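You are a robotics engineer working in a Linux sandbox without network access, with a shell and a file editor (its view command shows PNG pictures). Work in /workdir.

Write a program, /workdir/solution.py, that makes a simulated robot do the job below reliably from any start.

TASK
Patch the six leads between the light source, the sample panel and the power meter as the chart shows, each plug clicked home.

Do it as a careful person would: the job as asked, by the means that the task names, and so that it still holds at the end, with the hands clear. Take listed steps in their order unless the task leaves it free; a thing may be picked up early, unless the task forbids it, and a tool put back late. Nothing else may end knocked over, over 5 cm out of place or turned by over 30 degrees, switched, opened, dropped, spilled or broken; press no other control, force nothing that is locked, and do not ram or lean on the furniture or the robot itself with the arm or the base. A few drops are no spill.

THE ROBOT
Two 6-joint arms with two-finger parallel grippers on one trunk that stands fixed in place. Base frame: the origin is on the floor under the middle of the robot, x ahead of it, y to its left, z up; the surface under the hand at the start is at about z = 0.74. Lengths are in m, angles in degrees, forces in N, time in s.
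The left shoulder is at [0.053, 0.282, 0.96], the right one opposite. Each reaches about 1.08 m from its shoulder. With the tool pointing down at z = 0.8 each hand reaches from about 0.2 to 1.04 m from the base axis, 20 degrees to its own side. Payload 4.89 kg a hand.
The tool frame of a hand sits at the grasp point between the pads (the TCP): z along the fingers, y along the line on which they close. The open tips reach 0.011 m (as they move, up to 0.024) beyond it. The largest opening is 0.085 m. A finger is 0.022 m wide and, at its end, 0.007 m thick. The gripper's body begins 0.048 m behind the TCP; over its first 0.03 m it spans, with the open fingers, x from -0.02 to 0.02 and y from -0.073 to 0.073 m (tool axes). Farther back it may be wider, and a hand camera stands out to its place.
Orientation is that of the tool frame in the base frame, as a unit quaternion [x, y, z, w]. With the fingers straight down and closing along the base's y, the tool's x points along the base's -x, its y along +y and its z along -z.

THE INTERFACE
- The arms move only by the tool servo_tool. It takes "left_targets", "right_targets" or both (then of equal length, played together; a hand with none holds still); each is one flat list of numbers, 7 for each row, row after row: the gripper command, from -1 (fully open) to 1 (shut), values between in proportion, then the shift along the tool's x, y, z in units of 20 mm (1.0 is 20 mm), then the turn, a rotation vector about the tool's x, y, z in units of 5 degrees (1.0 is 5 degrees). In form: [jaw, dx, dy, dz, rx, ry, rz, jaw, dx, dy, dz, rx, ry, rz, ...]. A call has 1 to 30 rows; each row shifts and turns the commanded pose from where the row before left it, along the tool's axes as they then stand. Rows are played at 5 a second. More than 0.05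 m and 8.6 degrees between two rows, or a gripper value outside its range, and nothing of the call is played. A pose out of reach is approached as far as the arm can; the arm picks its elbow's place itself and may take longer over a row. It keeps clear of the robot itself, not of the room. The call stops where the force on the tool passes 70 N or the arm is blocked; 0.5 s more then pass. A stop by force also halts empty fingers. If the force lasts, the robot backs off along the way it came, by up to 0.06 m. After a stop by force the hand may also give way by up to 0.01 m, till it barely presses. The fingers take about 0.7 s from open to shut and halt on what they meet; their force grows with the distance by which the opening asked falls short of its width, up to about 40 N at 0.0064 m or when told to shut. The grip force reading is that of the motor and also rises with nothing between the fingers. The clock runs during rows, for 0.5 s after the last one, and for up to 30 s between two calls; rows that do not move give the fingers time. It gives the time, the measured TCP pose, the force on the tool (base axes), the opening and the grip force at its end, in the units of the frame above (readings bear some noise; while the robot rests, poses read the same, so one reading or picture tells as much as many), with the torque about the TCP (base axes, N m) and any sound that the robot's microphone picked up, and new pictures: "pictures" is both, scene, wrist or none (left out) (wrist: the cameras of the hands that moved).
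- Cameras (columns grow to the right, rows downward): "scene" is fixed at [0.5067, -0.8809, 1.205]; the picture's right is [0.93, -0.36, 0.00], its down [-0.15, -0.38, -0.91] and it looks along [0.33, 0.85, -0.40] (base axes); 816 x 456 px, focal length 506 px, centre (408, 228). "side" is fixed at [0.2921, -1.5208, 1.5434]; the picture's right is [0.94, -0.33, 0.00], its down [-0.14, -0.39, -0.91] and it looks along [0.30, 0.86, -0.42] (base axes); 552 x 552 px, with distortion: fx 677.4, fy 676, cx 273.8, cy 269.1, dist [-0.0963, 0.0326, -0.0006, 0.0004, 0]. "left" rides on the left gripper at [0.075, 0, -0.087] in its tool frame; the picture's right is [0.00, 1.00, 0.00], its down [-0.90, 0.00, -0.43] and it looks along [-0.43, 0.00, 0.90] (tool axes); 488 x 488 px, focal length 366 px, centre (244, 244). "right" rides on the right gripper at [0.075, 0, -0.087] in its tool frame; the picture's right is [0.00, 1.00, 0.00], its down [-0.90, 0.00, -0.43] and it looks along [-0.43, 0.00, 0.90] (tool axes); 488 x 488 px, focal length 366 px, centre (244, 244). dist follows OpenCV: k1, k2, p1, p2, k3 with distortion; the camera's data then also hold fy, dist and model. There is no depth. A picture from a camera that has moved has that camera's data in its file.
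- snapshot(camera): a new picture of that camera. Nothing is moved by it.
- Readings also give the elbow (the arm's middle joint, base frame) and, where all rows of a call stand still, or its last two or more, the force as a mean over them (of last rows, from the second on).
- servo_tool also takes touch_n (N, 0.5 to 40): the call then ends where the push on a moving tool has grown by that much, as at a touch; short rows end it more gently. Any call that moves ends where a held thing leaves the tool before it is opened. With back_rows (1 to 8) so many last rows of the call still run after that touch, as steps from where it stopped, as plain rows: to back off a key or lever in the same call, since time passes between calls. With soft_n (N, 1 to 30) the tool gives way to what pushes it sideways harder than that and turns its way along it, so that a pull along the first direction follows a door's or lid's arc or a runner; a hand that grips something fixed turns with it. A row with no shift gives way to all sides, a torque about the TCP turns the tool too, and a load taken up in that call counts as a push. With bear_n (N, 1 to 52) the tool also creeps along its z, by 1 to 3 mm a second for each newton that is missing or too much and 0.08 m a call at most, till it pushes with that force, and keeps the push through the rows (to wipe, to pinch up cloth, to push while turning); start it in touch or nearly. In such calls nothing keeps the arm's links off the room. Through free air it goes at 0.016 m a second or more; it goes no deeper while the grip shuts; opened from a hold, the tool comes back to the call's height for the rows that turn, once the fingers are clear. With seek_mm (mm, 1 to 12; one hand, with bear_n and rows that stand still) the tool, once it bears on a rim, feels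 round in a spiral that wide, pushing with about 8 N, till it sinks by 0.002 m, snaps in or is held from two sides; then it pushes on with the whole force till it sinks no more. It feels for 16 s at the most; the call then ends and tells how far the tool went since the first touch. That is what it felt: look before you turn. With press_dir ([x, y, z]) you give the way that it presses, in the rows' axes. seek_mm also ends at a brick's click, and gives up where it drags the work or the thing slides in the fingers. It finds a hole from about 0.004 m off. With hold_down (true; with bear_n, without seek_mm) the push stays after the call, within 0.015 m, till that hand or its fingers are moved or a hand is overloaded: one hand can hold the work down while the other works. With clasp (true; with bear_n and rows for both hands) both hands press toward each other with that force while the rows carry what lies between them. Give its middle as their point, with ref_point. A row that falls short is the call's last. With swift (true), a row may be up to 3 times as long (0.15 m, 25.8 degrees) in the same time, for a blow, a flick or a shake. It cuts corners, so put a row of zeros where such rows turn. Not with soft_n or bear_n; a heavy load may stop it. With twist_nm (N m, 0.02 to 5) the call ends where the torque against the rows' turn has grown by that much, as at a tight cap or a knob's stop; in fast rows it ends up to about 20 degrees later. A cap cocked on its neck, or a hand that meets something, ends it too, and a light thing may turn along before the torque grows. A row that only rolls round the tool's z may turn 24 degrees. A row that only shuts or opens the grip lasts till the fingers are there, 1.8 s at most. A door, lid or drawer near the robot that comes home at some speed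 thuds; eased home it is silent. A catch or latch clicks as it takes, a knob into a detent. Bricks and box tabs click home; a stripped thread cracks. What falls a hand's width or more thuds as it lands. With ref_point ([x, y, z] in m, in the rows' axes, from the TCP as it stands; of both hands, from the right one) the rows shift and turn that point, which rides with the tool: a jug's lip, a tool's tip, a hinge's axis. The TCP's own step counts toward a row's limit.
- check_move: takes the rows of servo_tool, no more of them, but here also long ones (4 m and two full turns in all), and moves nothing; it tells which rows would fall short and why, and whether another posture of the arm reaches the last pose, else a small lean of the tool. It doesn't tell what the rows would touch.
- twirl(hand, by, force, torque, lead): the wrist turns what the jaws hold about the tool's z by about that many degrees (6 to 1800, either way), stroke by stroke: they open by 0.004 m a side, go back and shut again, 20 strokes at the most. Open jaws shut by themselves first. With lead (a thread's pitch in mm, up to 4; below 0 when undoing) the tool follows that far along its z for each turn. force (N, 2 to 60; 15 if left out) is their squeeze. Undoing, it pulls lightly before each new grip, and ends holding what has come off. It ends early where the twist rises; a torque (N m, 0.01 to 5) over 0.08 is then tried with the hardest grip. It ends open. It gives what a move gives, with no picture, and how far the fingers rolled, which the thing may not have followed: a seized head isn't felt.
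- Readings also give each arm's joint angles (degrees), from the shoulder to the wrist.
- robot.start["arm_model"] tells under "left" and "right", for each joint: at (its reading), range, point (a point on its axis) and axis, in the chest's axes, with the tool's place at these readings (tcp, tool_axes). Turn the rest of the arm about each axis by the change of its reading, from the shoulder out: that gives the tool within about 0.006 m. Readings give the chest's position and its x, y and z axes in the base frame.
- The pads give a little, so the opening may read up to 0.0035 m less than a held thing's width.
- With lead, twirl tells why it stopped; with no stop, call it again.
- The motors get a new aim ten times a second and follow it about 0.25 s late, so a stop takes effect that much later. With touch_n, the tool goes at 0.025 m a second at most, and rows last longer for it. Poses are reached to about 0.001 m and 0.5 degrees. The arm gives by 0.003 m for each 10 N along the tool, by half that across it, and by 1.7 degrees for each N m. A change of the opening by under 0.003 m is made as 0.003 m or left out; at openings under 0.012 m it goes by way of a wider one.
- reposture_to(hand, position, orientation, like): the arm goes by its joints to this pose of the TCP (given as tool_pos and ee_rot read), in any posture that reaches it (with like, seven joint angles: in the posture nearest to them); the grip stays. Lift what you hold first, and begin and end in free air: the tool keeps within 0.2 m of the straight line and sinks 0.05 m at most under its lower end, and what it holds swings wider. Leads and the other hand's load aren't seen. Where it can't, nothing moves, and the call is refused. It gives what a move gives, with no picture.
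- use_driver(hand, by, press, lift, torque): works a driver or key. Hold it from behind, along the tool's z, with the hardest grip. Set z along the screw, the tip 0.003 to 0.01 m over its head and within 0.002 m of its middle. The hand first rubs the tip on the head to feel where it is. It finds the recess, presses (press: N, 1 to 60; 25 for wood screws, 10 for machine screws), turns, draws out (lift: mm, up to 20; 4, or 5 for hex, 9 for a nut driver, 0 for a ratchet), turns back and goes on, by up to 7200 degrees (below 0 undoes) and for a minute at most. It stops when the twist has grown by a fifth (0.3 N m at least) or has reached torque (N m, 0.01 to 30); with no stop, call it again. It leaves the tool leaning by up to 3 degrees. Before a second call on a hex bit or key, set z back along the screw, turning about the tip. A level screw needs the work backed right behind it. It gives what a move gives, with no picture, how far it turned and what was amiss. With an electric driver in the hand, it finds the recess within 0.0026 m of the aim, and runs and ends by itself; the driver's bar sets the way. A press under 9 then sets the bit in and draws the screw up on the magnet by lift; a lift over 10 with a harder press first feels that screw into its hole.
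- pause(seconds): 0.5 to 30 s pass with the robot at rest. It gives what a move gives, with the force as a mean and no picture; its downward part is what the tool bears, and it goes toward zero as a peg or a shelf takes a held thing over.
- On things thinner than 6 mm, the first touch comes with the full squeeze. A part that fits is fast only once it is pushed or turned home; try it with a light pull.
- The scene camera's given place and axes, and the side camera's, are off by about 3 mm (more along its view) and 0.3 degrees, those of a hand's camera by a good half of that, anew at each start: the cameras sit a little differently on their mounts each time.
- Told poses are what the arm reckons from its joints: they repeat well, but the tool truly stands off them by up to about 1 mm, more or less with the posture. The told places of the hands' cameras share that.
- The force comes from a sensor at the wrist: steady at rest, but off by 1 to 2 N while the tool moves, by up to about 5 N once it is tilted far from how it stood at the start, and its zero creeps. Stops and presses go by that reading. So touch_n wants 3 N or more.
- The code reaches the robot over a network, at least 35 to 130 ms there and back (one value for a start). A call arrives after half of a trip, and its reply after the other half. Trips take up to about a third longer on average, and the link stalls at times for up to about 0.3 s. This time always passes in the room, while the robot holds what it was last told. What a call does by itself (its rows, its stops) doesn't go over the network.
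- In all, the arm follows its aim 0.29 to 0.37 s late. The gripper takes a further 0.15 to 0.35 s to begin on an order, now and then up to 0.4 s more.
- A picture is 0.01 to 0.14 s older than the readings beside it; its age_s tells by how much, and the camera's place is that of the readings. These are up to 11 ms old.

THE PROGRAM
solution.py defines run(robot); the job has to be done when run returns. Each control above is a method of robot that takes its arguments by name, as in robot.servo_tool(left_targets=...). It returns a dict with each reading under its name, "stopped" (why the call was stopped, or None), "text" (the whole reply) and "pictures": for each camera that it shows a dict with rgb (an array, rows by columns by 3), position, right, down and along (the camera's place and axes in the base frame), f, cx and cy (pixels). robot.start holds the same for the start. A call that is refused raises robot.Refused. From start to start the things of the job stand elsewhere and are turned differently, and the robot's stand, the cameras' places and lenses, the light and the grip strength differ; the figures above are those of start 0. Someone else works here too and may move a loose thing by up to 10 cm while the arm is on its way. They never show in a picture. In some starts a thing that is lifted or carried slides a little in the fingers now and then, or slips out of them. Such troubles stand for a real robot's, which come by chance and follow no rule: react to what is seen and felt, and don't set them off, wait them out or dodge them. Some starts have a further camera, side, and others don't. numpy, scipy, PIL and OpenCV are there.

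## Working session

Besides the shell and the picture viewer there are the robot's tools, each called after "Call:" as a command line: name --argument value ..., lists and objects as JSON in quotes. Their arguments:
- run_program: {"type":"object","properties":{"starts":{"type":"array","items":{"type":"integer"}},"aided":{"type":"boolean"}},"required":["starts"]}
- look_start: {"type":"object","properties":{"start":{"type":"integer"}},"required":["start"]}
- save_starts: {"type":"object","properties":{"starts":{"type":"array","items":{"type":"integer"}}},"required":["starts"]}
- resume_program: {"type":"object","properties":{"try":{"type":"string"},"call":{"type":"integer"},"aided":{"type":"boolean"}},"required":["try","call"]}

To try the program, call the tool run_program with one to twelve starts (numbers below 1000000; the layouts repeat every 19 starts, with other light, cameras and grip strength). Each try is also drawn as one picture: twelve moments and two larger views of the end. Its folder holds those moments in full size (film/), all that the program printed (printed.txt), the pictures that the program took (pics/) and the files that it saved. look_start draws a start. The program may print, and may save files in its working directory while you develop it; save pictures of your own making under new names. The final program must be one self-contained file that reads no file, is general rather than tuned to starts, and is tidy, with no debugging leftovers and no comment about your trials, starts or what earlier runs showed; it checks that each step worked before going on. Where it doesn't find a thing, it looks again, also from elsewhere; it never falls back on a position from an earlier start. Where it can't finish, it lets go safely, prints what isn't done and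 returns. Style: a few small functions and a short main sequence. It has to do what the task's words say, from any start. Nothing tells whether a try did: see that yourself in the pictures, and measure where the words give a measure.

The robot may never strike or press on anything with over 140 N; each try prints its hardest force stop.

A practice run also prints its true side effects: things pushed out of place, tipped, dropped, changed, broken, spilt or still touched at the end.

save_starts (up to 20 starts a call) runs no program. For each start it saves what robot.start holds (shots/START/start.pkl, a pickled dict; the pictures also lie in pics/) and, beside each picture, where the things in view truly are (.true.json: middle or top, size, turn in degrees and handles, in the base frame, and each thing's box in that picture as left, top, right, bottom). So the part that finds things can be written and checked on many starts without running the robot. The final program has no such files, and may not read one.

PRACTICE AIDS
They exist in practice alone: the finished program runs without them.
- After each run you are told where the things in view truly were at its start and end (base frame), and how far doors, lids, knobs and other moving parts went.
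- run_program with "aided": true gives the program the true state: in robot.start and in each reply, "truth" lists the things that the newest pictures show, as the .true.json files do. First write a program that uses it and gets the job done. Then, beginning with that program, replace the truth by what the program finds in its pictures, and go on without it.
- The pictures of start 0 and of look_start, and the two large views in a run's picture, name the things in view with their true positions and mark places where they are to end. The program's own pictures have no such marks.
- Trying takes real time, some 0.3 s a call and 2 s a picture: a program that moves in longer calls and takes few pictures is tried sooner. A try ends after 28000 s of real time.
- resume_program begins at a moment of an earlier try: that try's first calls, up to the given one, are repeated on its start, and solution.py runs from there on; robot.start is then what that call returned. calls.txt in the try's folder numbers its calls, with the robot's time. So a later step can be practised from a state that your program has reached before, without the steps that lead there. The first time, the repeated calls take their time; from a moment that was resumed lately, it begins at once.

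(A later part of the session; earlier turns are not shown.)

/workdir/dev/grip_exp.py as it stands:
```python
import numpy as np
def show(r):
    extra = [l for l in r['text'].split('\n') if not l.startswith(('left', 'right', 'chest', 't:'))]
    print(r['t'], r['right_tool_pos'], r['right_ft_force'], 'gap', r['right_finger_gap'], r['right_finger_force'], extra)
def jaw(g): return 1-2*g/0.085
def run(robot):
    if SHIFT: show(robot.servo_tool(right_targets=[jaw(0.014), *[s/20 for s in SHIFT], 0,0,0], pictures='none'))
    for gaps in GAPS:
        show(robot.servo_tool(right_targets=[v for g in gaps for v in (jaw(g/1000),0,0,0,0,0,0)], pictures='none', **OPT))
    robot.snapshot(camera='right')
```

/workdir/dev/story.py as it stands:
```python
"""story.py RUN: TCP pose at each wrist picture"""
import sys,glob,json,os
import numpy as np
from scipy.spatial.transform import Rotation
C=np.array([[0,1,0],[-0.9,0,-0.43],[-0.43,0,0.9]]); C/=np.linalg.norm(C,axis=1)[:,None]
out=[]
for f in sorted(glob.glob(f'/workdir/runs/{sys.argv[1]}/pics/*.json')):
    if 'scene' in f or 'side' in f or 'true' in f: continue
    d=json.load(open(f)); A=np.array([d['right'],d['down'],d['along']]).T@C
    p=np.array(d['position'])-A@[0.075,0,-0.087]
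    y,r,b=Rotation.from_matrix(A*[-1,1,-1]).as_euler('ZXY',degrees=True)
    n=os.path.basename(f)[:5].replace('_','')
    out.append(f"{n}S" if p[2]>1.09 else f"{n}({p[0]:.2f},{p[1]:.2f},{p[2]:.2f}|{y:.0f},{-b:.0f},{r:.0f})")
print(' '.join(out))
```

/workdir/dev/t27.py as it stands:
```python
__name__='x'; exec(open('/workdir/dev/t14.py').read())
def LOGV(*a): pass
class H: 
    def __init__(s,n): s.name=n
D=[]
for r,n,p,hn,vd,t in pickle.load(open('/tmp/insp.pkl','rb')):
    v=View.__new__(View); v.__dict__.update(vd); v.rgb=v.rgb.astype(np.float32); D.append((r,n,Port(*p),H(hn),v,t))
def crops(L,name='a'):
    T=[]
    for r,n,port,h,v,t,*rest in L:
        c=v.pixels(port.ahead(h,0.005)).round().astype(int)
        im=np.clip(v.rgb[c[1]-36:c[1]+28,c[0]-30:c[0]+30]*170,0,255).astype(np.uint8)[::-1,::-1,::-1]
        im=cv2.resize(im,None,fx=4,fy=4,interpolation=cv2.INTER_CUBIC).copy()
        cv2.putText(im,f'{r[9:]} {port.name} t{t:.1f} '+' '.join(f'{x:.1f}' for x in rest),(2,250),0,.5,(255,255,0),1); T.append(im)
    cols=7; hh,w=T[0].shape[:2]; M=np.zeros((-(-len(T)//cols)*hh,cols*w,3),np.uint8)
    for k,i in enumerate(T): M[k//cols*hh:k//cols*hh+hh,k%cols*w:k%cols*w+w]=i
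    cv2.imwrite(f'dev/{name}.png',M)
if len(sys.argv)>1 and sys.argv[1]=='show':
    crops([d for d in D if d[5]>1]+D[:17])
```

Call:
run_program --starts '[380,381,382,383,384,385,386,387,388,389,390,391]'

```text
start 380: the program ran to its end; ended at 1446 s after 465 calls; force stops 0; side effects: none; picture: runs/054_start380/film.png
truly, at the start (base frame, m): yellow test lead middle [0.669, 0.237, 0.742]; yellow test plug middle [0.682, 0.036, 0.745], turned -172.0 degrees; yellow test plug middle [0.705, 0.105, 0.745], turned -172.0 degrees; orange test lead middle [0.804, -0.302, 0.743]; orange test plug middle [0.814, -0.108, 0.745], turned -8.0 degrees; orange test plug middle [0.837, -0.177, 0.745], turned -8.0 degrees; purple test lead middle [0.878, 0.256, 0.742]; purple test plug middle [0.831, 0.064, 0.745], turned 170.0 degrees; purple test plug middle [0.874, 0.123, 0.745], turned 170.0 degrees; green test lead middle [0.789, -0.448, 0.742]; green test plug middle [0.751, -0.252, 0.745], turned 7.0 degrees; green test plug middle [0.791, -0.313, 0.745], turned 7.0 degrees; red test lead middle [0.76, 0.072, 0.742]; red test plug middle [0.69, -0.115, 0.745], turned 164.0 degrees; red test plug middle [0.739, -0.061, 0.745], turned 164.0 degrees; blue test lead middle [0.672, -0.422, 0.742]
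truly, at the end (base frame, m): yellow test lead middle [0.739, 0.079, 0.755]; yellow test plug middle [0.885, -0.079, 0.786], turned -89.0 degrees; yellow test plug middle [0.886, 0.205, 0.786], turned -90.0 degrees; orange test lead middle [0.764, 0.007, 0.757]; orange test plug middle [0.886, 0.161, 0.786], turned -90.0 degrees; orange test plug middle [0.886, 0.01, 0.786], turned -90.0 degrees; purple test lead middle [0.851, 0.061, 0.782]; purple test plug middle [0.885, -0.166, 0.786], turned -91.0 degrees; purple test plug middle [0.886, 0.117, 0.786], turned -89.0 degrees; green test lead middle [0.789, -0.211, 0.76]; green test plug middle [0.886, -0.034, 0.786], turned -90.0 degrees; green test plug middle [0.885, -0.362, 0.786], turned -90.0 degrees; red test lead middle [0.752, -0.222, 0.756]; red test plug middle [0.885, -0.406, 0.786], turned -90.0 degrees; red test plug middle [0.885, -0.122, 0.786], turned -90.0 degrees; blue test lead middle [0.802, -0.286, 0.762]
All six leads are patched.

start 381: the program ran to its end; ended at 1358 s after 454 calls; force stops 0; side effects: none; picture: runs/054_start381/film.png
truly, at the start (base frame, m): yellow test lead middle [0.677, 0.296, 0.742]; yellow test plug middle [0.627, 0.096, 0.745], turned 172.0 degrees; yellow test plug middle [0.672, 0.165, 0.745], turned 173.0 degrees; orange test lead middle [0.705, -0.241, 0.744]; orange test plug middle [0.781, -0.069, 0.745], turned -28.0 degrees; orange test plug middle [0.779, -0.141, 0.745], turned -28.0 degrees; purple test lead middle [0.796, 0.255, 0.742]; purple test plug middle [0.782, 0.058, 0.745], turned 180.0 degrees; purple test plug middle [0.814, 0.123, 0.745], turned 180.0 degrees; green test lead middle [0.729, -0.324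, 0.742]; green test plug middle [0.672, -0.133, 0.745], turned 12.0 degrees; green test plug middle [0.717, -0.19, 0.745], turned 12.0 degrees; red test lead middle [0.69, 0.232, 0.743]; red test plug middle [0.702, 0.039, 0.745], turned -171.0 degrees; red test plug middle [0.726, 0.095, 0.745], turned -172.0 degrees; blue test lead middle [0.69, -0.427, 0.742]
truly, at the end (base frame, m): yellow test lead middle [0.759, 0.041, 0.769]; yellow test plug middle [0.836, -0.028, 0.786], turned -90.0 degrees; yellow test plug middle [0.835, 0.255, 0.786], turned -88.0 degrees; orange test lead middle [0.76, 0.039, 0.769]; orange test plug middle [0.836, 0.211, 0.786], turned -89.0 degrees; orange test plug middle [0.835, 0.06, 0.785], turned -91.0 degrees; purple test lead middle [0.704, 0.066, 0.755]; purple test plug middle [0.835, -0.116, 0.785], turned -90.0 degrees; purple test plug middle [0.835, 0.168, 0.785], turned -90.0 degrees; green test lead middle [0.761, -0.185, 0.759]; green test plug middle [0.835, -0.312, 0.785], turned -90.0 degrees; green test plug middle [0.836, 0.016, 0.786], turned -90.0 degrees; red test lead middle [0.772, -0.136, 0.774]; red test plug middle [0.836, -0.072, 0.786], turned -90.0 degrees; red test plug middle [0.835, -0.356, 0.786], turned -91.0 degrees; blue test lead middle [0.695, -0.283, 0.755]
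Freeing the left hand: stopped in row 3 (left hand): the held thing left the tool; the commanded pose is now the measured one
All six leads are patched.

start 382: the program ran to its end; ended at 1072 s after 342 calls; force stops 0; side effects: none; picture: runs/054_start382/film.png
truly, at the start (base frame, m): yellow test lead middle [0.661, 0.162, 0.742]; yellow test plug middle [0.623, -0.035, 0.745], turned 173.0 degrees; yellow test plug middle [0.663, 0.025, 0.745], turned 173.0 degrees; orange test lead middle [0.774, -0.401, 0.742]; orange test plug middle [0.821, -0.212, 0.745], turned -35.0 degrees; orange test plug middle [0.811, -0.283, 0.745], turned -35.0 degrees; purple test lead middle [0.77, 0.08, 0.742]; purple test plug middle [0.732, -0.114, 0.745], turned 174.0 degrees; purple test plug middle [0.771, -0.053, 0.745], turned 174.0 degrees; green test lead middle [0.667, -0.464, 0.742]; green test plug middle [0.711, -0.27, 0.745], turned -17.0 degrees; green test plug middle [0.723, -0.341, 0.745], turned -17.0 degrees; red test lead middle [0.732, 0.24, 0.742]; red test plug middle [0.718, 0.041, 0.745], turned -180.0 degrees; red test plug middle [0.75, 0.106, 0.745], turned -180.0 degrees; blue test lead middle [0.629, -0.382, 0.742]
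truly, at the end (base frame, m): yellow test lead middle [0.689, 0.082, 0.754]; yellow test plug middle [0.835, -0.078, 0.786], turned -91.0 degrees; yellow test plug middle [0.836, 0.205, 0.786], turned -90.0 degrees; orange test lead middle [0.722, 0.01, 0.75]; orange test plug middle [0.836, 0.161, 0.786], turned -90.0 degrees; orange test plug middle [0.836, 0.01, 0.786], turned -90.0 degrees; purple test lead middle [0.79, -0.01, 0.762]; purple test plug middle [0.836, -0.166, 0.786], turned -90.0 degrees; purple test plug middle [0.835, 0.118, 0.786], turned -91.0 degrees; green test lead middle [0.698, -0.213, 0.755]; green test plug middle [0.836, -0.034, 0.786], turned -90.0 degrees; green test plug middle [0.835, -0.362, 0.786], turned -90.0 degrees; red test lead middle [0.691, -0.245, 0.756]; red test plug middle [0.835, -0.406, 0.786], turned -90.0 degrees; red test plug middle [0.835, -0.122, 0.786], turned -90.0 degrees; blue test lead middle [0.674, -0.272, 0.754]
All six leads are patched.

start 383: the program ran to its end; ended at 1176 s after 355 calls; force stops 0; side effects: none; picture: runs/054_start383/film.png
truly, at the start (base frame, m): yellow test lead middle [0.565, 0.093, 0.662]; yellow test plug middle [0.627, -0.044, 0.745], turned -159.0 degrees; yellow test plug middle [0.627, 0.031, 0.746], turned -137.0 degrees; orange test lead middle [0.763, -0.52, 0.742]; orange test plug middle [0.794, -0.325, 0.745], turned -13.0 degrees; orange test plug middle [0.81, -0.396, 0.745], turned -13.0 degrees; purple test lead middle [0.769, 0.085, 0.742]; purple test plug middle [0.772, -0.112, 0.745], turned -165.0 degrees; purple test plug middle [0.786, -0.041, 0.745], turned -165.0 degrees; green test lead middle [0.699, -0.424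, 0.742]; green test plug middle [0.712, -0.225, 0.745], turned -19.0 degrees; green test plug middle [0.721, -0.297, 0.745], turned -19.0 degrees; red test lead middle [0.724, 0.116, 0.742]; red test plug middle [0.703, -0.082, 0.745], turned 178.0 degrees; red test plug middle [0.737, -0.019, 0.745], turned 178.0 degrees; blue test lead middle [0.607, -0.465, 0.741]
truly, at the end (base frame, m): yellow test lead middle [0.696, 0.037, 0.753]; yellow test plug middle [0.835, -0.129, 0.785], turned -89.0 degrees; yellow test plug middle [0.836, 0.156, 0.786], turned -90.0 degrees; orange test lead middle [0.761, -0.026, 0.771]; orange test plug middle [0.835, -0.041, 0.786], turned -88.0 degrees; orange test plug middle [0.835, 0.112, 0.786], turned -90.0 degrees; purple test lead middle [0.816, 0.088, 0.748]; purple test plug middle [0.823, -0.123, 0.745], turned -164.0 degrees; purple test plug middle [0.836, 0.067, 0.786], turned -89.0 degrees; green test lead middle [0.703, -0.265, 0.756]; green test plug middle [0.836, -0.084, 0.786], turned -90.0 degrees; green test plug middle [0.835, -0.412, 0.786], turned -90.0 degrees; red test lead middle [0.735, -0.252, 0.761]; red test plug middle [0.835, -0.456, 0.786], turned -90.0 degrees; red test plug middle [0.836, -0.172, 0.786], turned -90.0 degrees; blue test lead middle [0.691, -0.374, 0.753]
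Freeing the right hand: stopped in row 1 (right hand): the held thing left the tool; the commanded pose is now the measured one
Not patched: 3 IN

start 384: the program ran to its end; ended at 1436 s after 472 calls; force stops 0; side effects: none; picture: runs/054_start384/film.png
truly, at the start (base frame, m): yellow test lead middle [0.688, 0.266, 0.742]; yellow test plug middle [0.67, 0.065, 0.745], turned 179.0 degrees; yellow test plug middle [0.703, 0.13, 0.745], turned 179.0 degrees; orange test lead middle [0.834, -0.287, 0.745]; orange test plug middle [0.85, -0.093, 0.745], turned -7.0 degrees; orange test plug middle [0.874, -0.162, 0.745], turned -7.0 degrees; purple test lead middle [0.84, 0.155, 0.742]; purple test plug middle [0.793, -0.028, 0.745], turned 155.0 degrees; purple test plug middle [0.85, 0.018, 0.745], turned 155.0 degrees; green test lead middle [0.861, -0.446, 0.742]; green test plug middle [0.83, -0.249, 0.745], turned 5.0 degrees; green test plug middle [0.867, -0.311, 0.745], turned 5.0 degrees; red test lead middle [0.746, 0.259, 0.742]; red test plug middle [0.744, 0.059, 0.745], turned -177.0 degrees; red test plug middle [0.772, 0.126, 0.745], turned -177.0 degrees; blue test lead middle [0.628, -0.36, 0.702]
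truly, at the end (base frame, m): yellow test lead middle [0.782, -0.001, 0.76]; yellow test plug middle [0.885, -0.078, 0.786], turned -89.0 degrees; yellow test plug middle [0.886, 0.206, 0.786], turned -90.0 degrees; orange test lead middle [0.776, 0.02, 0.76]; orange test plug middle [0.886, 0.01, 0.786], turned -90.0 degrees; orange test plug middle [0.886, 0.162, 0.786], turned -90.0 degrees; purple test lead middle [0.757, 0.011, 0.754]; purple test plug middle [0.885, -0.166, 0.787], turned -90.0 degrees; purple test plug middle [0.886, 0.118, 0.786], turned -90.0 degrees; green test lead middle [0.753, -0.218, 0.752]; green test plug middle [0.885, -0.034, 0.786], turned -90.0 degrees; green test plug middle [0.886, -0.362, 0.786], turned -90.0 degrees; red test lead middle [0.746, -0.238, 0.755]; red test plug middle [0.886, -0.406, 0.786], turned -90.0 degrees; red test plug middle [0.885, -0.122, 0.786], turned -90.0 degrees; blue test lead middle [0.745, -0.321, 0.759]
All six leads are patched.

start 385: the program ran to its end; ended at 1171 s after 379 calls; force stops 0; side effects: none; picture: runs/054_start385/film.png
truly, at the start (base frame, m): yellow test lead middle [0.669, 0.296, 0.743]; yellow test plug middle [0.646, 0.096, 0.745], turned 177.0 degrees; yellow test plug middle [0.682, 0.159, 0.745], turned 176.0 degrees; orange test lead middle [0.705, -0.352, 0.743]; orange test plug middle [0.796, -0.178, 0.745], turned -31.0 degrees; orange test plug middle [0.791, -0.249, 0.745], turned -32.0 degrees; purple test lead middle [0.767, 0.179, 0.742]; purple test plug middle [0.742, -0.017, 0.745], turned -177.0 degrees; purple test plug middle [0.771, 0.049, 0.745], turned -177.0 degrees; green test lead middle [0.741, -0.226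, 0.744]; green test plug middle [0.645, -0.057, 0.745], turned 26.0 degrees; green test plug middle [0.702, -0.102, 0.745], turned 26.0 degrees; red test lead middle [0.699, 0.214, 0.742]; red test plug middle [0.708, 0.015, 0.745], turned -173.0 degrees; red test plug middle [0.733, 0.084, 0.745], turned -173.0 degrees; blue test lead middle [0.619, -0.381, 0.742]
truly, at the end (base frame, m): yellow test lead middle [0.688, 0.115, 0.755]; yellow test plug middle [0.836, -0.028, 0.786], turned -90.0 degrees; yellow test plug middle [0.836, 0.256, 0.786], turned -90.0 degrees; orange test lead middle [0.767, 0.037, 0.759]; orange test plug middle [0.835, 0.211, 0.786], turned -89.0 degrees; orange test plug middle [0.835, 0.06, 0.786], turned -91.0 degrees; purple test lead middle [0.735, -0.005, 0.754]; purple test plug middle [0.835, -0.117, 0.785], turned -89.0 degrees; purple test plug middle [0.836, 0.167, 0.786], turned -90.0 degrees; green test lead middle [0.767, -0.193, 0.757]; green test plug middle [0.835, -0.312, 0.786], turned -90.0 degrees; green test plug middle [0.836, 0.016, 0.786], turned -90.0 degrees; red test lead middle [0.712, -0.16, 0.76]; red test plug middle [0.835, -0.356, 0.786], turned -90.0 degrees; red test plug middle [0.835, -0.072, 0.786], turned -91.0 degrees; blue test lead middle [0.769, -0.217, 0.755]
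All six leads are patched.

start 386: the program ran to its end; ended at 995 s after 332 calls; force stops 0; side effects: none; picture: runs/054_start386/film.png
truly, at the start (base frame, m): yellow test lead middle [0.687, 0.117, 0.742]; yellow test plug middle [0.664, -0.083, 0.745], turned 178.0 degrees; yellow test plug middle [0.699, -0.019, 0.745], turned 178.0 degrees; orange test lead middle [0.801, -0.39, 0.742]; orange test plug middle [0.782, -0.193, 0.745], turned 1.0 degrees; orange test plug middle [0.816, -0.258, 0.745], turned 1.0 degrees; purple test lead middle [0.827, 0.127, 0.742]; purple test plug middle [0.817, -0.07, 0.745], turned -179.0 degrees; purple test plug middle [0.848, -0.004, 0.745], turned -179.0 degrees; green test lead middle [0.737, -0.417, 0.742]; green test plug middle [0.7, -0.221, 0.745], turned -5.0 degrees; green test plug middle [0.726, -0.289, 0.745], turned -5.0 degrees; red test lead middle [0.799, 0.016, 0.744]; red test plug middle [0.826, -0.167, 0.745], turned 173.0 degrees; red test plug middle [0.866, -0.106, 0.745], turned 173.0 degrees; blue test lead middle [0.683, -0.544, 0.742]
truly, at the end (base frame, m): yellow test lead middle [0.818, -0.005, 0.771]; yellow test plug middle [0.885, -0.178, 0.786], turned -91.0 degrees; yellow test plug middle [0.886, 0.106, 0.786], turned -90.0 degrees; orange test lead middle [0.807, -0.059, 0.774]; orange test plug middle [0.886, 0.062, 0.786], turned -90.0 degrees; orange test plug middle [0.886, -0.09, 0.786], turned -90.0 degrees; purple test lead middle [0.748, -0.109, 0.752]; purple test plug middle [0.885, -0.266, 0.786], turned -90.0 degrees; purple test plug middle [0.885, 0.018, 0.786], turned -91.0 degrees; green test lead middle [0.751, -0.314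, 0.756]; green test plug middle [0.886, -0.134, 0.786], turned -90.0 degrees; green test plug middle [0.885, -0.462, 0.786], turned -90.0 degrees; red test lead middle [0.837, -0.313, 0.756]; red test plug middle [0.885, -0.222, 0.786], turned -90.0 degrees; red test plug middle [0.885, -0.506, 0.786], turned -90.0 degrees; blue test lead middle [0.744, -0.427, 0.753]
All six leads are patched.

start 387: the program ran to its end; ended at 1023 s after 322 calls; force stops 0; side effects: none; picture: runs/054_start387/film.png
truly, at the start (base frame, m): yellow test lead middle [0.641, 0.339, 0.742]; yellow test plug middle [0.627, 0.138, 0.745], turned 180.0 degrees; yellow test plug middle [0.659, 0.203, 0.745], turned 180.0 degrees; orange test lead middle [0.809, -0.27, 0.742]; orange test plug middle [0.784, -0.074, 0.745], turned 3.0 degrees; orange test plug middle [0.82, -0.137, 0.745], turned 3.0 degrees; purple test lead middle [0.802, 0.227, 0.742]; purple test plug middle [0.76, 0.04, 0.745], turned 164.0 degrees; purple test plug middle [0.809, 0.094, 0.745], turned 164.0 degrees; green test lead middle [0.726, -0.233, 0.742]; green test plug middle [0.682, -0.038, 0.745], turned 9.0 degrees; green test plug middle [0.724, -0.098, 0.745], turned 9.0 degrees; red test lead middle [0.738, 0.305, 0.742]; red test plug middle [0.709, 0.108, 0.745], turned 176.0 degrees; red test plug middle [0.746, 0.171, 0.745], turned 176.0 degrees; blue test lead middle [0.598, -0.347, 0.738]
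truly, at the end (base frame, m): yellow test lead middle [0.687, 0.172, 0.756]; yellow test plug middle [0.836, 0.022, 0.786], turned -90.0 degrees; yellow test plug middle [0.836, 0.305, 0.786], turned -89.0 degrees; orange test lead middle [0.784, 0.106, 0.754]; orange test plug middle [0.836, 0.11, 0.786], turned -90.0 degrees; orange test plug middle [0.836, 0.262, 0.786], turned -90.0 degrees; purple test lead middle [0.737, 0.084, 0.762]; purple test plug middle [0.836, -0.066, 0.786], turned -90.0 degrees; purple test plug middle [0.836, 0.217, 0.786], turned -89.0 degrees; green test lead middle [0.704, -0.11, 0.756]; green test plug middle [0.836, 0.066, 0.786], turned -90.0 degrees; green test plug middle [0.835, -0.262, 0.786], turned -90.0 degrees; red test lead middle [0.756, -0.079, 0.772]; red test plug middle [0.835, -0.306, 0.786], turned -90.0 degrees; red test plug middle [0.835, -0.023, 0.786], turned -90.0 degrees; blue test lead middle [0.69, -0.222, 0.753]
All six leads are patched.

start 388: the program ran to its end; ended at 1145 s after 397 calls; force stops 0; side effects: none; picture: runs/054_start388/film.png
truly, at the start (base frame, m): yellow test lead middle [0.565, 0.04, 0.662]; yellow test plug middle [0.627, -0.098, 0.745], turned -159.0 degrees; yellow test plug middle [0.627, -0.022, 0.746], turned -137.0 degrees; orange test lead middle [0.794, -0.344, 0.742]; orange test plug middle [0.763, -0.158, 0.745], turned 20.0 degrees; orange test plug middle [0.815, -0.208, 0.745], turned 20.0 degrees; purple test lead middle [0.717, 0.11, 0.742]; purple test plug middle [0.795, -0.072, 0.745], turned -153.0 degrees; purple test plug middle [0.794, 0.001, 0.745], turned -153.0 degrees; green test lead middle [0.697, -0.392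, 0.742]; green test plug middle [0.71, -0.197, 0.745], turned -25.0 degrees; green test plug middle [0.711, -0.269, 0.745], turned -25.0 degrees; red test lead middle [0.65, 0.191, 0.742]; red test plug middle [0.735, 0.01, 0.745], turned -151.0 degrees; red test plug middle [0.731, 0.083, 0.745], turned -151.0 degrees; blue test lead middle [0.648, -0.43, 0.742]
truly, at the end (base frame, m): yellow test lead middle [0.695, 0.062, 0.752]; yellow test plug middle [0.836, -0.078, 0.786], turned -90.0 degrees; yellow test plug middle [0.836, 0.205, 0.786], turned -90.0 degrees; orange test lead middle [0.785, -0.014, 0.776]; orange test plug middle [0.835, 0.009, 0.786], turned -88.0 degrees; orange test plug middle [0.836, 0.161, 0.786], turned -89.0 degrees; purple test lead middle [0.708, 0.006, 0.751]; purple test plug middle [0.835, -0.166, 0.786], turned -90.0 degrees; purple test plug middle [0.836, 0.117, 0.786], turned -90.0 degrees; green test lead middle [0.703, -0.22, 0.754]; green test plug middle [0.836, -0.034, 0.786], turned -90.0 degrees; green test plug middle [0.835, -0.362, 0.786], turned -90.0 degrees; red test lead middle [0.75, -0.198, 0.761]; red test plug middle [0.836, -0.122, 0.786], turned -90.0 degrees; red test plug middle [0.835, -0.406, 0.786], turned -90.0 degrees; blue test lead middle [0.697, -0.288, 0.759]
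All six leads are patched.

start 389: the program ran to its end; ended at 962 s after 309 calls; force stops 0; side effects: none; picture: runs/054_start389/film.png
truly, at the start (base frame, m): yellow test lead middle [0.591, -0.072, 0.689]; yellow test plug middle [0.621, -0.19, 0.745], turned 172.0 degrees; yellow test plug middle [0.661, -0.13, 0.745], turned 172.0 degrees; orange test lead middle [0.703, -0.528, 0.743]; orange test plug middle [0.777, -0.346, 0.745], turned -27.0 degrees; orange test plug middle [0.776, -0.415, 0.745], turned -27.0 degrees; purple test lead middle [0.684, 0.11, 0.743]; purple test plug middle [0.792, -0.055, 0.745], turned -144.0 degrees; purple test plug middle [0.78, 0.016, 0.745], turned -147.0 degrees; green test lead middle [0.771, -0.379, 0.742]; green test plug middle [0.773, -0.183, 0.745], turned -3.0 degrees; green test plug middle [0.801, -0.25, 0.745], turned -3.0 degrees; red test lead middle [0.716, 0.144, 0.742]; red test plug middle [0.669, -0.051, 0.745], turned 171.0 degrees; red test plug middle [0.711, 0.01, 0.745], turned 175.0 degrees; blue test lead middle [0.656, -0.56, 0.743]
truly, at the end (base frame, m): yellow test lead middle [0.708, -0.073, 0.771]; yellow test plug middle [0.835, -0.178, 0.786], turned -90.0 degrees; yellow test plug middle [0.836, 0.106, 0.786], turned -90.0 degrees; orange test lead middle [0.765, -0.12, 0.767]; orange test plug middle [0.836, 0.061, 0.786], turned -89.0 degrees; orange test plug middle [0.836, -0.09, 0.786], turned -90.0 degrees; purple test lead middle [0.727, -0.065, 0.754]; purple test plug middle [0.835, -0.266, 0.786], turned -91.0 degrees; purple test plug middle [0.836, 0.017, 0.786], turned -90.0 degrees; green test lead middle [0.742, -0.355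, 0.754]; green test plug middle [0.835, -0.135, 0.786], turned -90.0 degrees; green test plug middle [0.835, -0.462, 0.786], turned -91.0 degrees; red test lead middle [0.736, -0.307, 0.765]; red test plug middle [0.835, -0.223, 0.786], turned -90.0 degrees; red test plug middle [0.835, -0.506, 0.786], turned -90.0 degrees; blue test lead middle [0.788, -0.302, 0.755]
All six leads are patched.

start 390: the program ran to its end; ended at 1393 s after 442 calls; force stops 0; side effects: none; picture: runs/054_start390/film.png
truly, at the start (base frame, m): yellow test lead middle [0.626, 0.14, 0.742]; yellow test plug middle [0.613, -0.061, 0.745], turned -180.0 degrees; yellow test plug middle [0.645, 0.004, 0.745], turned -180.0 degrees; orange test lead middle [0.708, -0.379, 0.742]; orange test plug middle [0.763, -0.195, 0.745], turned -18.0 degrees; orange test plug middle [0.774, -0.259, 0.745], turned -21.0 degrees; purple test lead middle [0.765, 0.103, 0.742]; purple test plug middle [0.808, -0.09, 0.745], turned -164.0 degrees; purple test plug middle [0.82, -0.019, 0.745], turned -164.0 degrees; green test lead middle [0.626, -0.289, 0.742]; green test plug middle [0.655, -0.092, 0.745], turned -12.0 degrees; green test plug middle [0.672, -0.162, 0.745], turned -12.0 degrees; red test lead middle [0.696, 0.189, 0.742]; red test plug middle [0.726, -0.008, 0.745], turned -167.0 degrees; red test plug middle [0.743, 0.062, 0.745], turned -167.0 degrees; blue test lead middle [0.663, -0.462, 0.742]
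truly, at the end (base frame, m): yellow test lead middle [0.695, 0.027, 0.754]; yellow test plug middle [0.835, -0.079, 0.786], turned -88.0 degrees; yellow test plug middle [0.836, 0.205, 0.786], turned -90.0 degrees; orange test lead middle [0.702, 0.021, 0.754]; orange test plug middle [0.836, 0.161, 0.786], turned -90.0 degrees; orange test plug middle [0.835, 0.01, 0.785], turned -90.0 degrees; purple test lead middle [0.777, -0.038, 0.779]; purple test plug middle [0.835, -0.166, 0.786], turned -90.0 degrees; purple test plug middle [0.836, 0.117, 0.786], turned -90.0 degrees; green test lead middle [0.698, -0.209, 0.755]; green test plug middle [0.836, -0.034, 0.786], turned -90.0 degrees; green test plug middle [0.835, -0.362, 0.786], turned -90.0 degrees; red test lead middle [0.748, -0.211, 0.768]; red test plug middle [0.836, -0.122, 0.786], turned -90.0 degrees; red test plug middle [0.835, -0.406, 0.786], turned -90.0 degrees; blue test lead middle [0.7, -0.337, 0.753]
All six leads are patched.

start 391: the program ran to its end; ended at 1499 s after 515 calls; force stops 0; side effects: none; picture: runs/054_start391/film.png
truly, at the start (base frame, m): yellow test lead middle [0.665, 0.138, 0.742]; yellow test plug middle [0.669, -0.064, 0.745], turned -175.0 degrees; yellow test plug middle [0.695, 0.004, 0.745], turned -175.0 degrees; orange test lead middle [0.785, -0.372, 0.742]; orange test plug middle [0.845, -0.185, 0.745], turned -24.0 degrees; orange test plug middle [0.85, -0.255, 0.745], turned -23.0 degrees; purple test lead middle [0.847, 0.092, 0.743]; purple test plug middle [0.818, -0.096, 0.745], turned 167.0 degrees; purple test plug middle [0.864, -0.04, 0.745], turned 167.0 degrees; green test lead middle [0.773, -0.415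, 0.743]; green test plug middle [0.761, -0.214, 0.745], turned -2.0 degrees; green test plug middle [0.79, -0.284, 0.745], turned -7.0 degrees; red test lead middle [0.79, 0.006, 0.742]; red test plug middle [0.683, -0.162, 0.745], turned 151.0 degrees; red test plug middle [0.742, -0.12, 0.745], turned 151.0 degrees; blue test lead middle [0.712, -0.477, 0.742]
truly, at the end (base frame, m): yellow test lead middle [0.758, -0.077, 0.754]; yellow test plug middle [0.885, -0.179, 0.785], turned -89.0 degrees; yellow test plug middle [0.886, 0.105, 0.786], turned -90.0 degrees; orange test lead middle [0.845, -0.117, 0.79]; orange test plug middle [0.885, 0.061, 0.786], turned -89.0 degrees; orange test plug middle [0.885, -0.091, 0.786], turned -89.0 degrees; purple test lead middle [0.74, -0.114, 0.753]; purple test plug middle [0.885, -0.266, 0.785], turned -90.0 degrees; purple test plug middle [0.885, 0.018, 0.786], turned -89.0 degrees; green test lead middle [0.842, -0.281, 0.782]; green test plug middle [0.885, -0.462, 0.786], turned 89.0 degrees; green test plug middle [0.885, -0.135, 0.786], turned -89.0 degrees; red test lead middle [0.741, -0.35, 0.754]; red test plug middle [0.885, -0.506, 0.786], turned -90.0 degrees; red test plug middle [0.885, -0.223, 0.785], turned -89.0 degrees; blue test lead middle [0.744, -0.425, 0.751]
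Freeing the right hand: stopped in row 1 (right hand): the force on the tool changed by as much as was asked; the commanded pose now lies on the row's line, as far along as the tool got
All six leads are patched.
```

```bash
cd /workdir; python3 dev/story.py 054_start383 | fold -w 220; cat dev/all.py | head -30; cat dev/t28.py | head -50
```

```text
000l(0.53,0.19,1.03|-0,-0,0) 000r(0.70,-0.39,1.05|0,-0,-0) 002l(0.76,0.26,0.93|0,35,-0) 003l(0.76,0.11,0.93|-0,35,0) 005l(0.76,-0.04,0.93|-0,35,-0) 008r(0.76,-0.42,0.93|-0,35,0) 009r(0.76,-0.27,0.93|-0,35,-0) 010r(0.76,-
0.12,0.93|0,35,-0) 012r(0.72,-0.12,1.00|-0,65,0) 014rS 017l(0.62,0.04,0.83|-47,9,-0) 028l(0.79,0.16,0.83|-0,10,0) 037l(0.79,0.16,0.91|0,11,0) 040lS 043r(0.62,-0.04,0.83|-37,10,-0) 054r(0.79,-0.13,0.83|-0,10,0) 063r(0.79,
-0.13,0.91|-0,7,-0) 066rS 067r(0.79,-0.39,0.84|76,-0,-15) 079r(0.75,-0.40,0.91|76,-0,-15) 082rS 083r(0.75,-0.38,0.84|77,10,-0) 098r(0.72,-0.20,0.91|78,10,-0) 100rS 103l(0.65,-0.19,0.83|81,10,0) 113l(0.79,0.11,0.83|-0,11,
-0) 121l(0.79,0.11,0.91|-0,13,0) 124lS 126r(0.79,-0.04,0.83|-74,0,-0) 136r(0.75,-0.04,0.91|-75,0,-0) 139rS 140r(0.77,-0.05,0.83|-77,10,-0) 149r(0.79,0.07,0.83|-0,10,0) 156r(0.79,0.07,0.91|-0,10,-0) 159rS 160r(0.77,-0.12,
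0.83|-74,-0,-0) 178r(0.75,-0.09,0.91|-74,10,1) 183rS 184r(0.76,-0.29,0.83|28,-0,0) 193r(0.79,-0.04,0.83|-1,10,-0) 200r(0.79,-0.04,0.91|-0,10,0) 203rS 204r(0.66,-0.35,0.84|70,10,0) 212r(0.79,-0.37,0.83|-0,10,0) 220r(0.79,
-0.37,0.91|-0,10,-0) 222rS 223r(0.66,-0.28,0.84|70,10,0) 232r(0.79,-0.26,0.83|-0,10,0) 240r(0.79,-0.26,0.91|-0,7,0) 242rS 243r(0.72,-0.30,0.84|68,9,0) 253r(0.75,-0.23,0.91|68,-0,-0) 255rS 256r(0.74,-0.26,0.84|69,10,-0) 2
67r(0.79,-0.41,0.83|-0,10,0) 274r(0.79,-0.41,0.91|-0,10,-0) 276rS 277r(0.71,-0.23,0.84|60,10,-0) 286r(0.79,-0.09,0.83|-0,10,-0) 293r(0.79,-0.09,0.91|-0,11,-0) 296rS 297r(0.70,-0.08,0.84|-92,10,-0) 305r(0.79,-0.46,0.83|-0
,10,-0) 313r(0.79,-0.46,0.91|0,11,0) 315rS 316r(0.73,-0.02,0.83|87,-0,0) 326r(0.75,0.05,0.91|86,-0,-0) 328rS 329r(0.75,0.02,0.84|-44,10,-0) 341r(0.79,-0.17,0.83|-0,9,-0) 348r(0.79,-0.17,0.91|-0,12,-0) 350rS 352l(0.79,0.1
1,0.90|0,25,-0) 356r(0.78,-0.08,0.91|-0,25,-0) 364r(0.77,-0.13,0.91|-1,10,0) 365r(0.78,-0.22,0.91|0,25,-0) 366r(0.78,-0.41,0.91|-0,25,0) 368rS 370l(0.78,0.11,0.90|0,25,-0) 374r(0.78,-0.08,0.91|0,25,-0) 375r(0.78,-0.22,0.
91|-0,25,0) 376r(0.78,-0.41,0.91|0,25,-0) 378rS 380l(0.78,0.11,0.91|-0,25,0) 383r(0.78,-0.08,0.91|-0,25,-0) 384r(0.78,-0.22,0.91|-0,25,0) 386r(0.78,-0.41,0.91|-0,25,0) 388rS 390l(0.78,0.11,0.91|0,25,-0) 393r(0.78,-0.08,0
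.90|-0,25,-0) 394r(0.78,-0.22,0.91|0,25,-0) 395r(0.78,-0.41,0.91|0,25,-0) 398rS 400l(0.78,0.11,0.90|-0,25,0) 403r(0.78,-0.08,0.91|-0,25,-0) 404r(0.78,-0.22,0.91|-0,25,-0) 405r(0.78,-0.41,0.91|0,25,0)
"""all.py RUN scale cols [crop]: all wrist pictures of a run"""
import sys,cv2,numpy as np,glob,os
run,sc,cols=sys.argv[1],float(sys.argv[2]),int(sys.argv[3]); c=[int(v) for v in sys.argv[4].split(',')] if len(sys.argv)>4 else [0,0,488,488]
T=[]
for f in sorted(glob.glob(f'/workdir/runs/{run}/pics/*.png')):
    if 'scene' in f or 'side' in f: continue
    im=cv2.resize(cv2.imread(f)[c[1]:c[3],c[0]:c[2]],None,fx=sc,fy=sc,interpolation=cv2.INTER_AREA if sc<1 else cv2.INTER_CUBIC)[::-1,::-1].copy()
    cv2.putText(im,os.path.basename(f)[:-4],(2,11),0,.45,(255,255,0),1); T.append(im)
h,w=T[0].shape[:2]; M=np.zeros((-(-len(T)//cols)*h,cols*w,3),np.uint8)
for k,i in enumerate(T): M[k//cols*h:k//cols*h+h,k%cols*w:k%cols*w+w]=i
cv2.imwrite('/workdir/dev/a.png',M)
exec(open('/workdir/dev/t27.py').read())
def standing_out(hand, view, port):
    top = Plug(port.colour, port.ahead(hand, 0.0) + UP * PLUG_HEIGHT / 2, port.yaw)
    bright, coloured = (np.array([view.share(layer, top.points([along], range(-4, 5))) for along in range(8, -15, -1)])
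                        for layer in (view.rgb.min(2), np.ptp(view.rgb, axis=2)))
    sight = top.place - view.eye
    a,b=falling_edge(bright[:8]),falling_edge(-coloured)
    return b - a + 3.5 * sight[0] / sight[2], a, b
R=[(*d,*standing_out(d[3],d[4],d[2])) for d in D]
for t in (-.5,.5,1.5):
    x=np.array([r[6] for r in R if abs(r[5]-t)<.1]); print(t,len(x),x.mean().round(2),x.std().round(2),np.sort(x)[[0,1,-4,-3,-2,-1]].round(2))
for c in HUES:
    x=np.array([r[6] for r in R if r[2].colour==c]); print(c,np.median(x).round(2),x.std().round(2),np.sort(x)[[0,1,-4,-3,-2,-1]].round(2))
print(np.percentile([r[7] for r in R],[0,5,50,95,100]).round(1),np.percentile([r[8] for r in R],[0,5,50,95,100]).round(1))
R.sort(key=lambda r:-r[6]); crops([r[:7] for r in R[:14]+R[-7:]])
```

```bash
cd /workdir; python3 - <<'EOF'
import cv2,numpy as np,glob
run='runs/054_start383/pics/'
T=[]
for n in (159,160,178,183,350,398):
    f=glob.glob(f'{run}{n}_*.png')[0]
    im=cv2.imread(f)[::-1,::-1].copy(); cv2.putText(im,str(n),(2,14),0,.6,(255,255,0),2); T.append(im)
cv2.imwrite('dev/a.png',np.vstack([np.hstack(T[:3]),np.hstack(T[3:])]))
im=cv2.imread(run+'398_right.png')[::-1,::-1][60:300,124:364]; cv2.imwrite('dev/b.png',cv2.resize(im,None,fx=4,fy=4,interpolation=cv2.INTER_CUBIC))
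EOF
cat dev/t27.py; cat dev/lib0.py | head -40
```

```text
__name__='x'; exec(open('/workdir/dev/t14.py').read())
def LOGV(*a): pass
class H: 
    def __init__(s,n): s.name=n
D=[]
for r,n,p,hn,vd,t in pickle.load(open('/tmp/insp.pkl','rb')):
    v=View.__new__(View); v.__dict__.update(vd); v.rgb=v.rgb.astype(np.float32); D.append((r,n,Port(*p),H(hn),v,t))
def crops(L,name='a'):
    T=[]
    for r,n,port,h,v,t,*rest in L:
        c=v.pixels(port.ahead(h,0.005)).round().astype(int)
        im=np.clip(v.rgb[c[1]-36:c[1]+28,c[0]-30:c[0]+30]*170,0,255).astype(np.uint8)[::-1,::-1,::-1]
        im=cv2.resize(im,None,fx=4,fy=4,interpolation=cv2.INTER_CUBIC).copy()
        cv2.putText(im,f'{r[9:]} {port.name} t{t:.1f} '+' '.join(f'{x:.1f}' for x in rest),(2,250),0,.5,(255,255,0),1); T.append(im)
    cols=7; hh,w=T[0].shape[:2]; M=np.zeros((-(-len(T)//cols)*hh,cols*w,3),np.uint8)
    for k,i in enumerate(T): M[k//cols*hh:k//cols*hh+hh,k%cols*w:k%cols*w+w]=i
    cv2.imwrite(f'dev/{name}.png',M)
if len(sys.argv)>1 and sys.argv[1]=='show':
    crops([d for d in D if d[5]>1]+D[:17])
import numpy as np, pickle, time
from scipy.spatial.transform import Rotation as Rot
np.set_printoptions(precision=4, suppress=True, linewidth=160)

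def frame(yaw=0.0, pitch=0.0):
    """fingers down, leaning forward by pitch, heading yaw"""
    return Rot.from_euler('z', yaw, degrees=True).as_matrix() @ Rot.from_euler('y', -pitch, degrees=True).as_matrix() @ np.diag([-1.,1,-1])

class Hand:
    def __init__(s, robot, name):
        s.robot, s.name, s.jaw = robot, name, -1.0
        s.take(robot.start)
    def take(s, r):
        s.r = r
        s.p = np.array(r[s.name+'_tool_pos'], float)
        s.R = Rot.from_quat(r[s.name+'_ee_rot']).as_matrix()
        s.f = np.array(r[s.name+'_ft_force'], float)
        s.gap = r[s.name+'_finger_gap']
        return r
    def rows(s, p, R, step=0.04, turn=8.0):
        rv = Rot.from_matrix(s.R.T @ R).as_rotvec(degrees=True)
        d = np.asarray(p) - s.p
        n = int(max(1, np.ceil(np.linalg.norm(d)/step), np.ceil(np.linalg.norm(rv)/turn)))
        out = []
        for i in range(n):
            Ri = s.R @ Rot.from_rotvec(rv*i/n, degrees=True).as_matrix()
            out.append([s.jaw, *(Ri.T @ d/n/0.02), *(rv/n/5)])
        return out
    def play(s, rows, **kw):
        return s.take(s.robot.servo_tool(**{s.name+'_targets': [float(v) for r in rows for v in r]}, **kw))
    def move(s, p, R=None, step=0.04, **kw):
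        R = s.R if R is None else R
        rows = s.rows(p, R, step)
        while len(rows) > 30:
            s.play(rows[:30]); rows = rows[30:]
        r = s.play(rows, **kw)
        if VERB: print(s.name, 't', r['t'], 'err', s.p-p, Rot.from_matrix(R.T@s.R).as_rotvec(degrees=True), 'f', s.f, r['stopped'], r[s.name+'_joint angles'])
        return r
    def grip(s, gap, **kw):
        s.jaw = float(np.clip(1-2*gap/0.085, -1, 1))
```

View /workdir/dev/a.png

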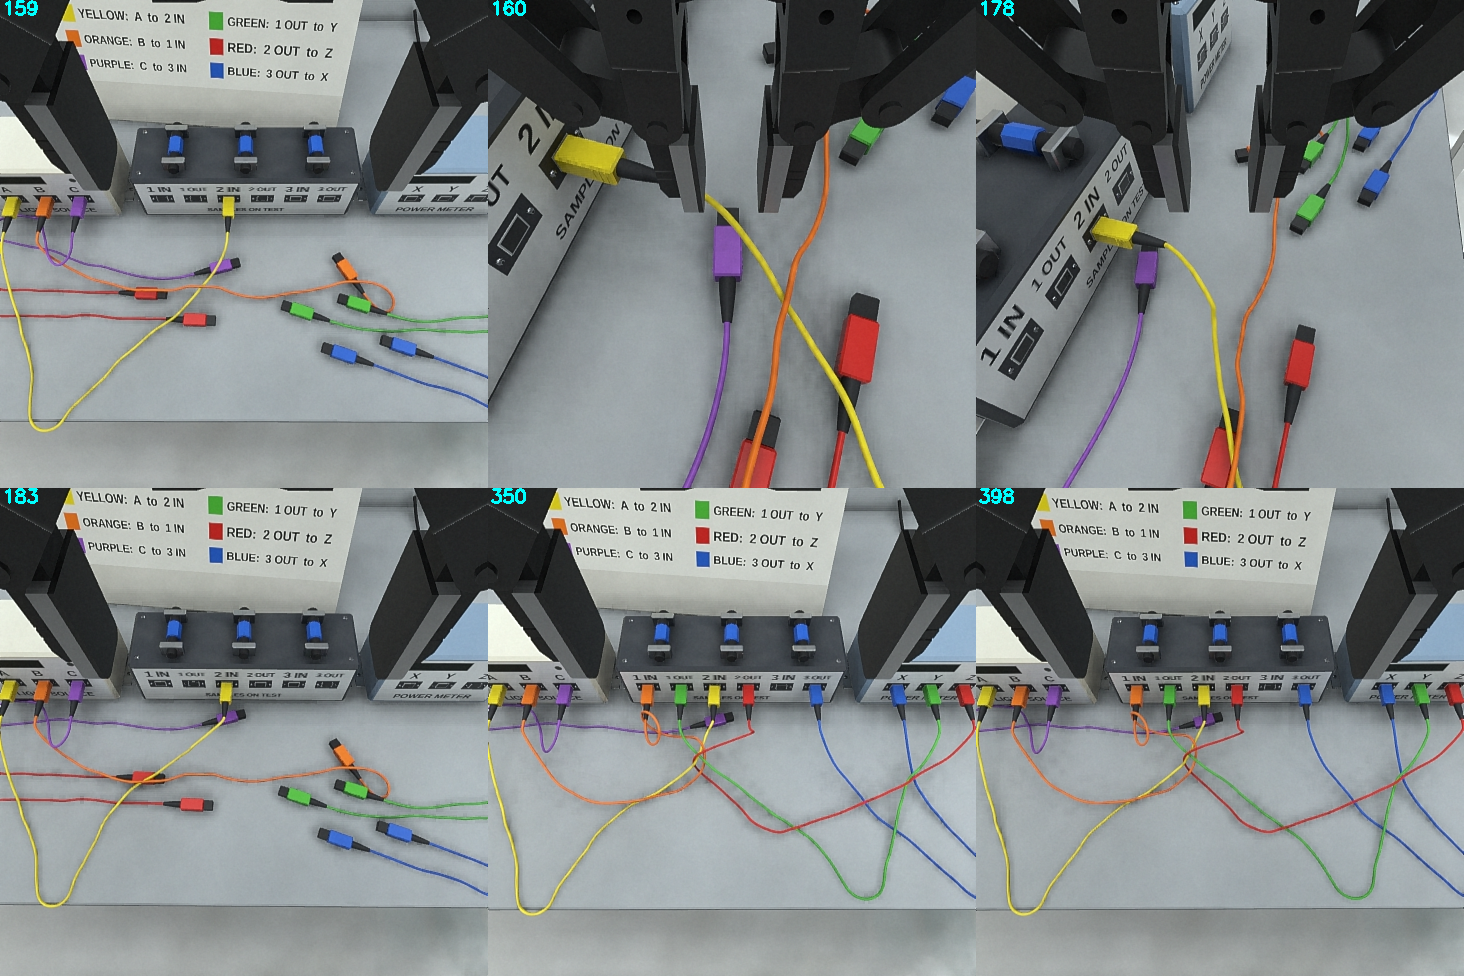

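View /workdir/dev/b.png

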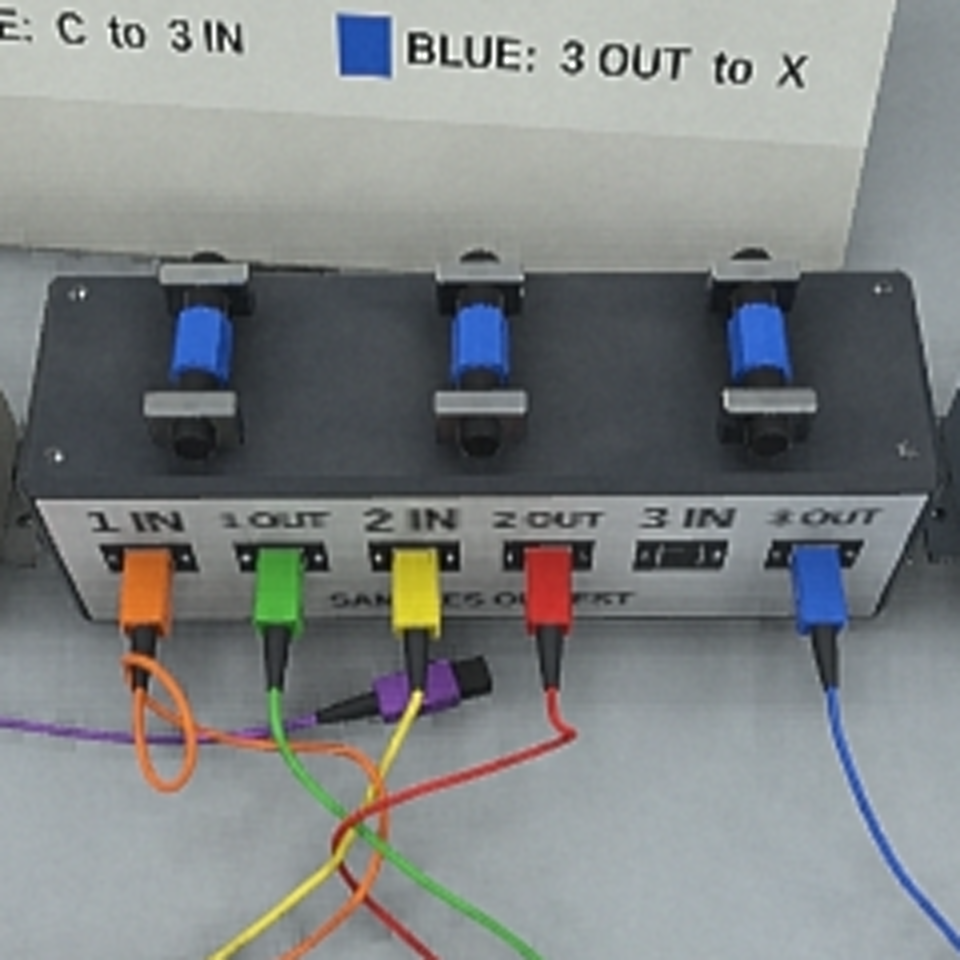

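```bash
cd /workdir; awk '{printf "%s:%.1f ", $1,$2-p; p=$2} END{print ""}' runs/054_start383/calls.txt | cut -d' ' -f122-160,290-356 | fold -w 220; (cat dev/grip_exp.py; echo "
def run(robot): show(robot.start); robot.snapshot(camera='right')") > solution.py
```

```text
122:2.8 123:3.4 124:1.2 125:13.7 126:1.2 127:4.6 128:1.7 129:1.9 130:1.0 131:1.6 132:1.8 133:1.3 134:1.4 135:1.3 136:1.4 137:1.3 138:3.6 139:1.4 140:1.6 141:2.8 142:1.6 143:1.2 144:1.0 145:22.3 146:2.9 147:1.1 148:3.9 14
9:1.8 150:1.8 151:1.0 152:1.4 153:4.0 154:10.7 155:2.1 156:1.1 157:4.1 158:1.7 159:1.0 160:2.3 290:2.5 291:7.2 292:2.2 293:1.2 294:4.1 295:1.6 296:0.9 297:1.8 298:2.8 299:3.5 300:1.1 301:10.4 302:1.2 303:3.2 304:3.0 305:
1.2 306:16.3 307:3.6 308:2.5 309:1.6 310:1.4 311:3.5 312:1.3 313:2.8 314:3.5 315:1.2 316:1.6 317:2.3 318:15.1 319:1.2 320:3.3 321:3.0 322:1.1 323:16.4 324:3.6 325:2.0 326:2.3 327:15.1 328:1.2 329:3.2 330:3.0 331:1.2 332:
16.4 333:3.5 334:2.0 335:2.3 336:15.0 337:1.2 338:3.3 339:3.1 340:1.1 341:16.4 342:3.6 343:2.0 344:2.3 345:15.1 346:1.2 347:3.3 348:2.9 349:1.2 350:16.4 351:3.6 352:2.0 353:2.3 354:1.1 355:12.5 
```

Call:
resume_program --try "054_start383" --call 131

```text
start 383: the program ran to its end; ended at 405 s after 1 calls; force stops 0; side effects: wl purple a is still touched; wl yellow lead is still touched; picture: runs/055_start383/film.png
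truly, at the start (base frame, m): yellow test lead middle [0.565, 0.093, 0.662]; yellow test plug middle [0.627, -0.044, 0.745], turned -159.0 degrees; yellow test plug middle [0.627, 0.031, 0.746], turned -137.0 degrees; orange test lead middle [0.763, -0.52, 0.742]; orange test plug middle [0.794, -0.325, 0.745], turned -13.0 degrees; orange test plug middle [0.81, -0.396, 0.745], turned -13.0 degrees; purple test lead middle [0.769, 0.085, 0.742]; purple test plug middle [0.772, -0.112, 0.745], turned -165.0 degrees; purple test plug middle [0.786, -0.041, 0.745], turned -165.0 degrees; green test lead middle [0.699, -0.424, 0.742]; green test plug middle [0.712, -0.225, 0.745], turned -19.0 degrees; green test plug middle [0.721, -0.297, 0.745], turned -19.0 degrees; red test lead middle [0.724, 0.116, 0.742]; red test plug middle [0.703, -0.082, 0.745], turned 178.0 degrees; red test plug middle [0.737, -0.019, 0.745], turned 178.0 degrees; blue test lead middle [0.607, -0.465, 0.741]
truly, at the end (base frame, m): yellow test lead middle [0.696, 0.031, 0.752]; yellow test plug middle [0.835, -0.128, 0.785], turned -90.0 degrees; yellow test plug middle [0.836, 0.156, 0.786], turned -90.0 degrees; orange test lead middle [0.749, -0.127, 0.752]; orange test plug middle [0.764, -0.286, 0.745], turned -61.0 degrees; orange test plug middle [0.835, 0.112, 0.786], turned -90.0 degrees; purple test lead middle [0.8, 0.091, 0.751]; purple test plug middle [0.773, -0.114, 0.747], turned -163.0 degrees; purple test plug middle [0.836, 0.068, 0.786], turned -90.0 degrees; green test lead middle [0.699, -0.424, 0.742]; green test plug middle [0.712, -0.225, 0.745], turned -19.0 degrees; green test plug middle [0.721, -0.297, 0.745], turned -19.0 degrees; red test lead middle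 [0.724, 0.116, 0.742]; red test plug middle [0.703, -0.082, 0.745], turned 178.0 degrees; red test plug middle [0.737, -0.019, 0.745], turned 178.0 degrees; blue test lead middle [0.607, -0.465, 0.741]
404.8 [0.7712, -0.1094, 0.7719] [-0.7, 1.2, 3.5] gap 0.0152 31.9 []
```

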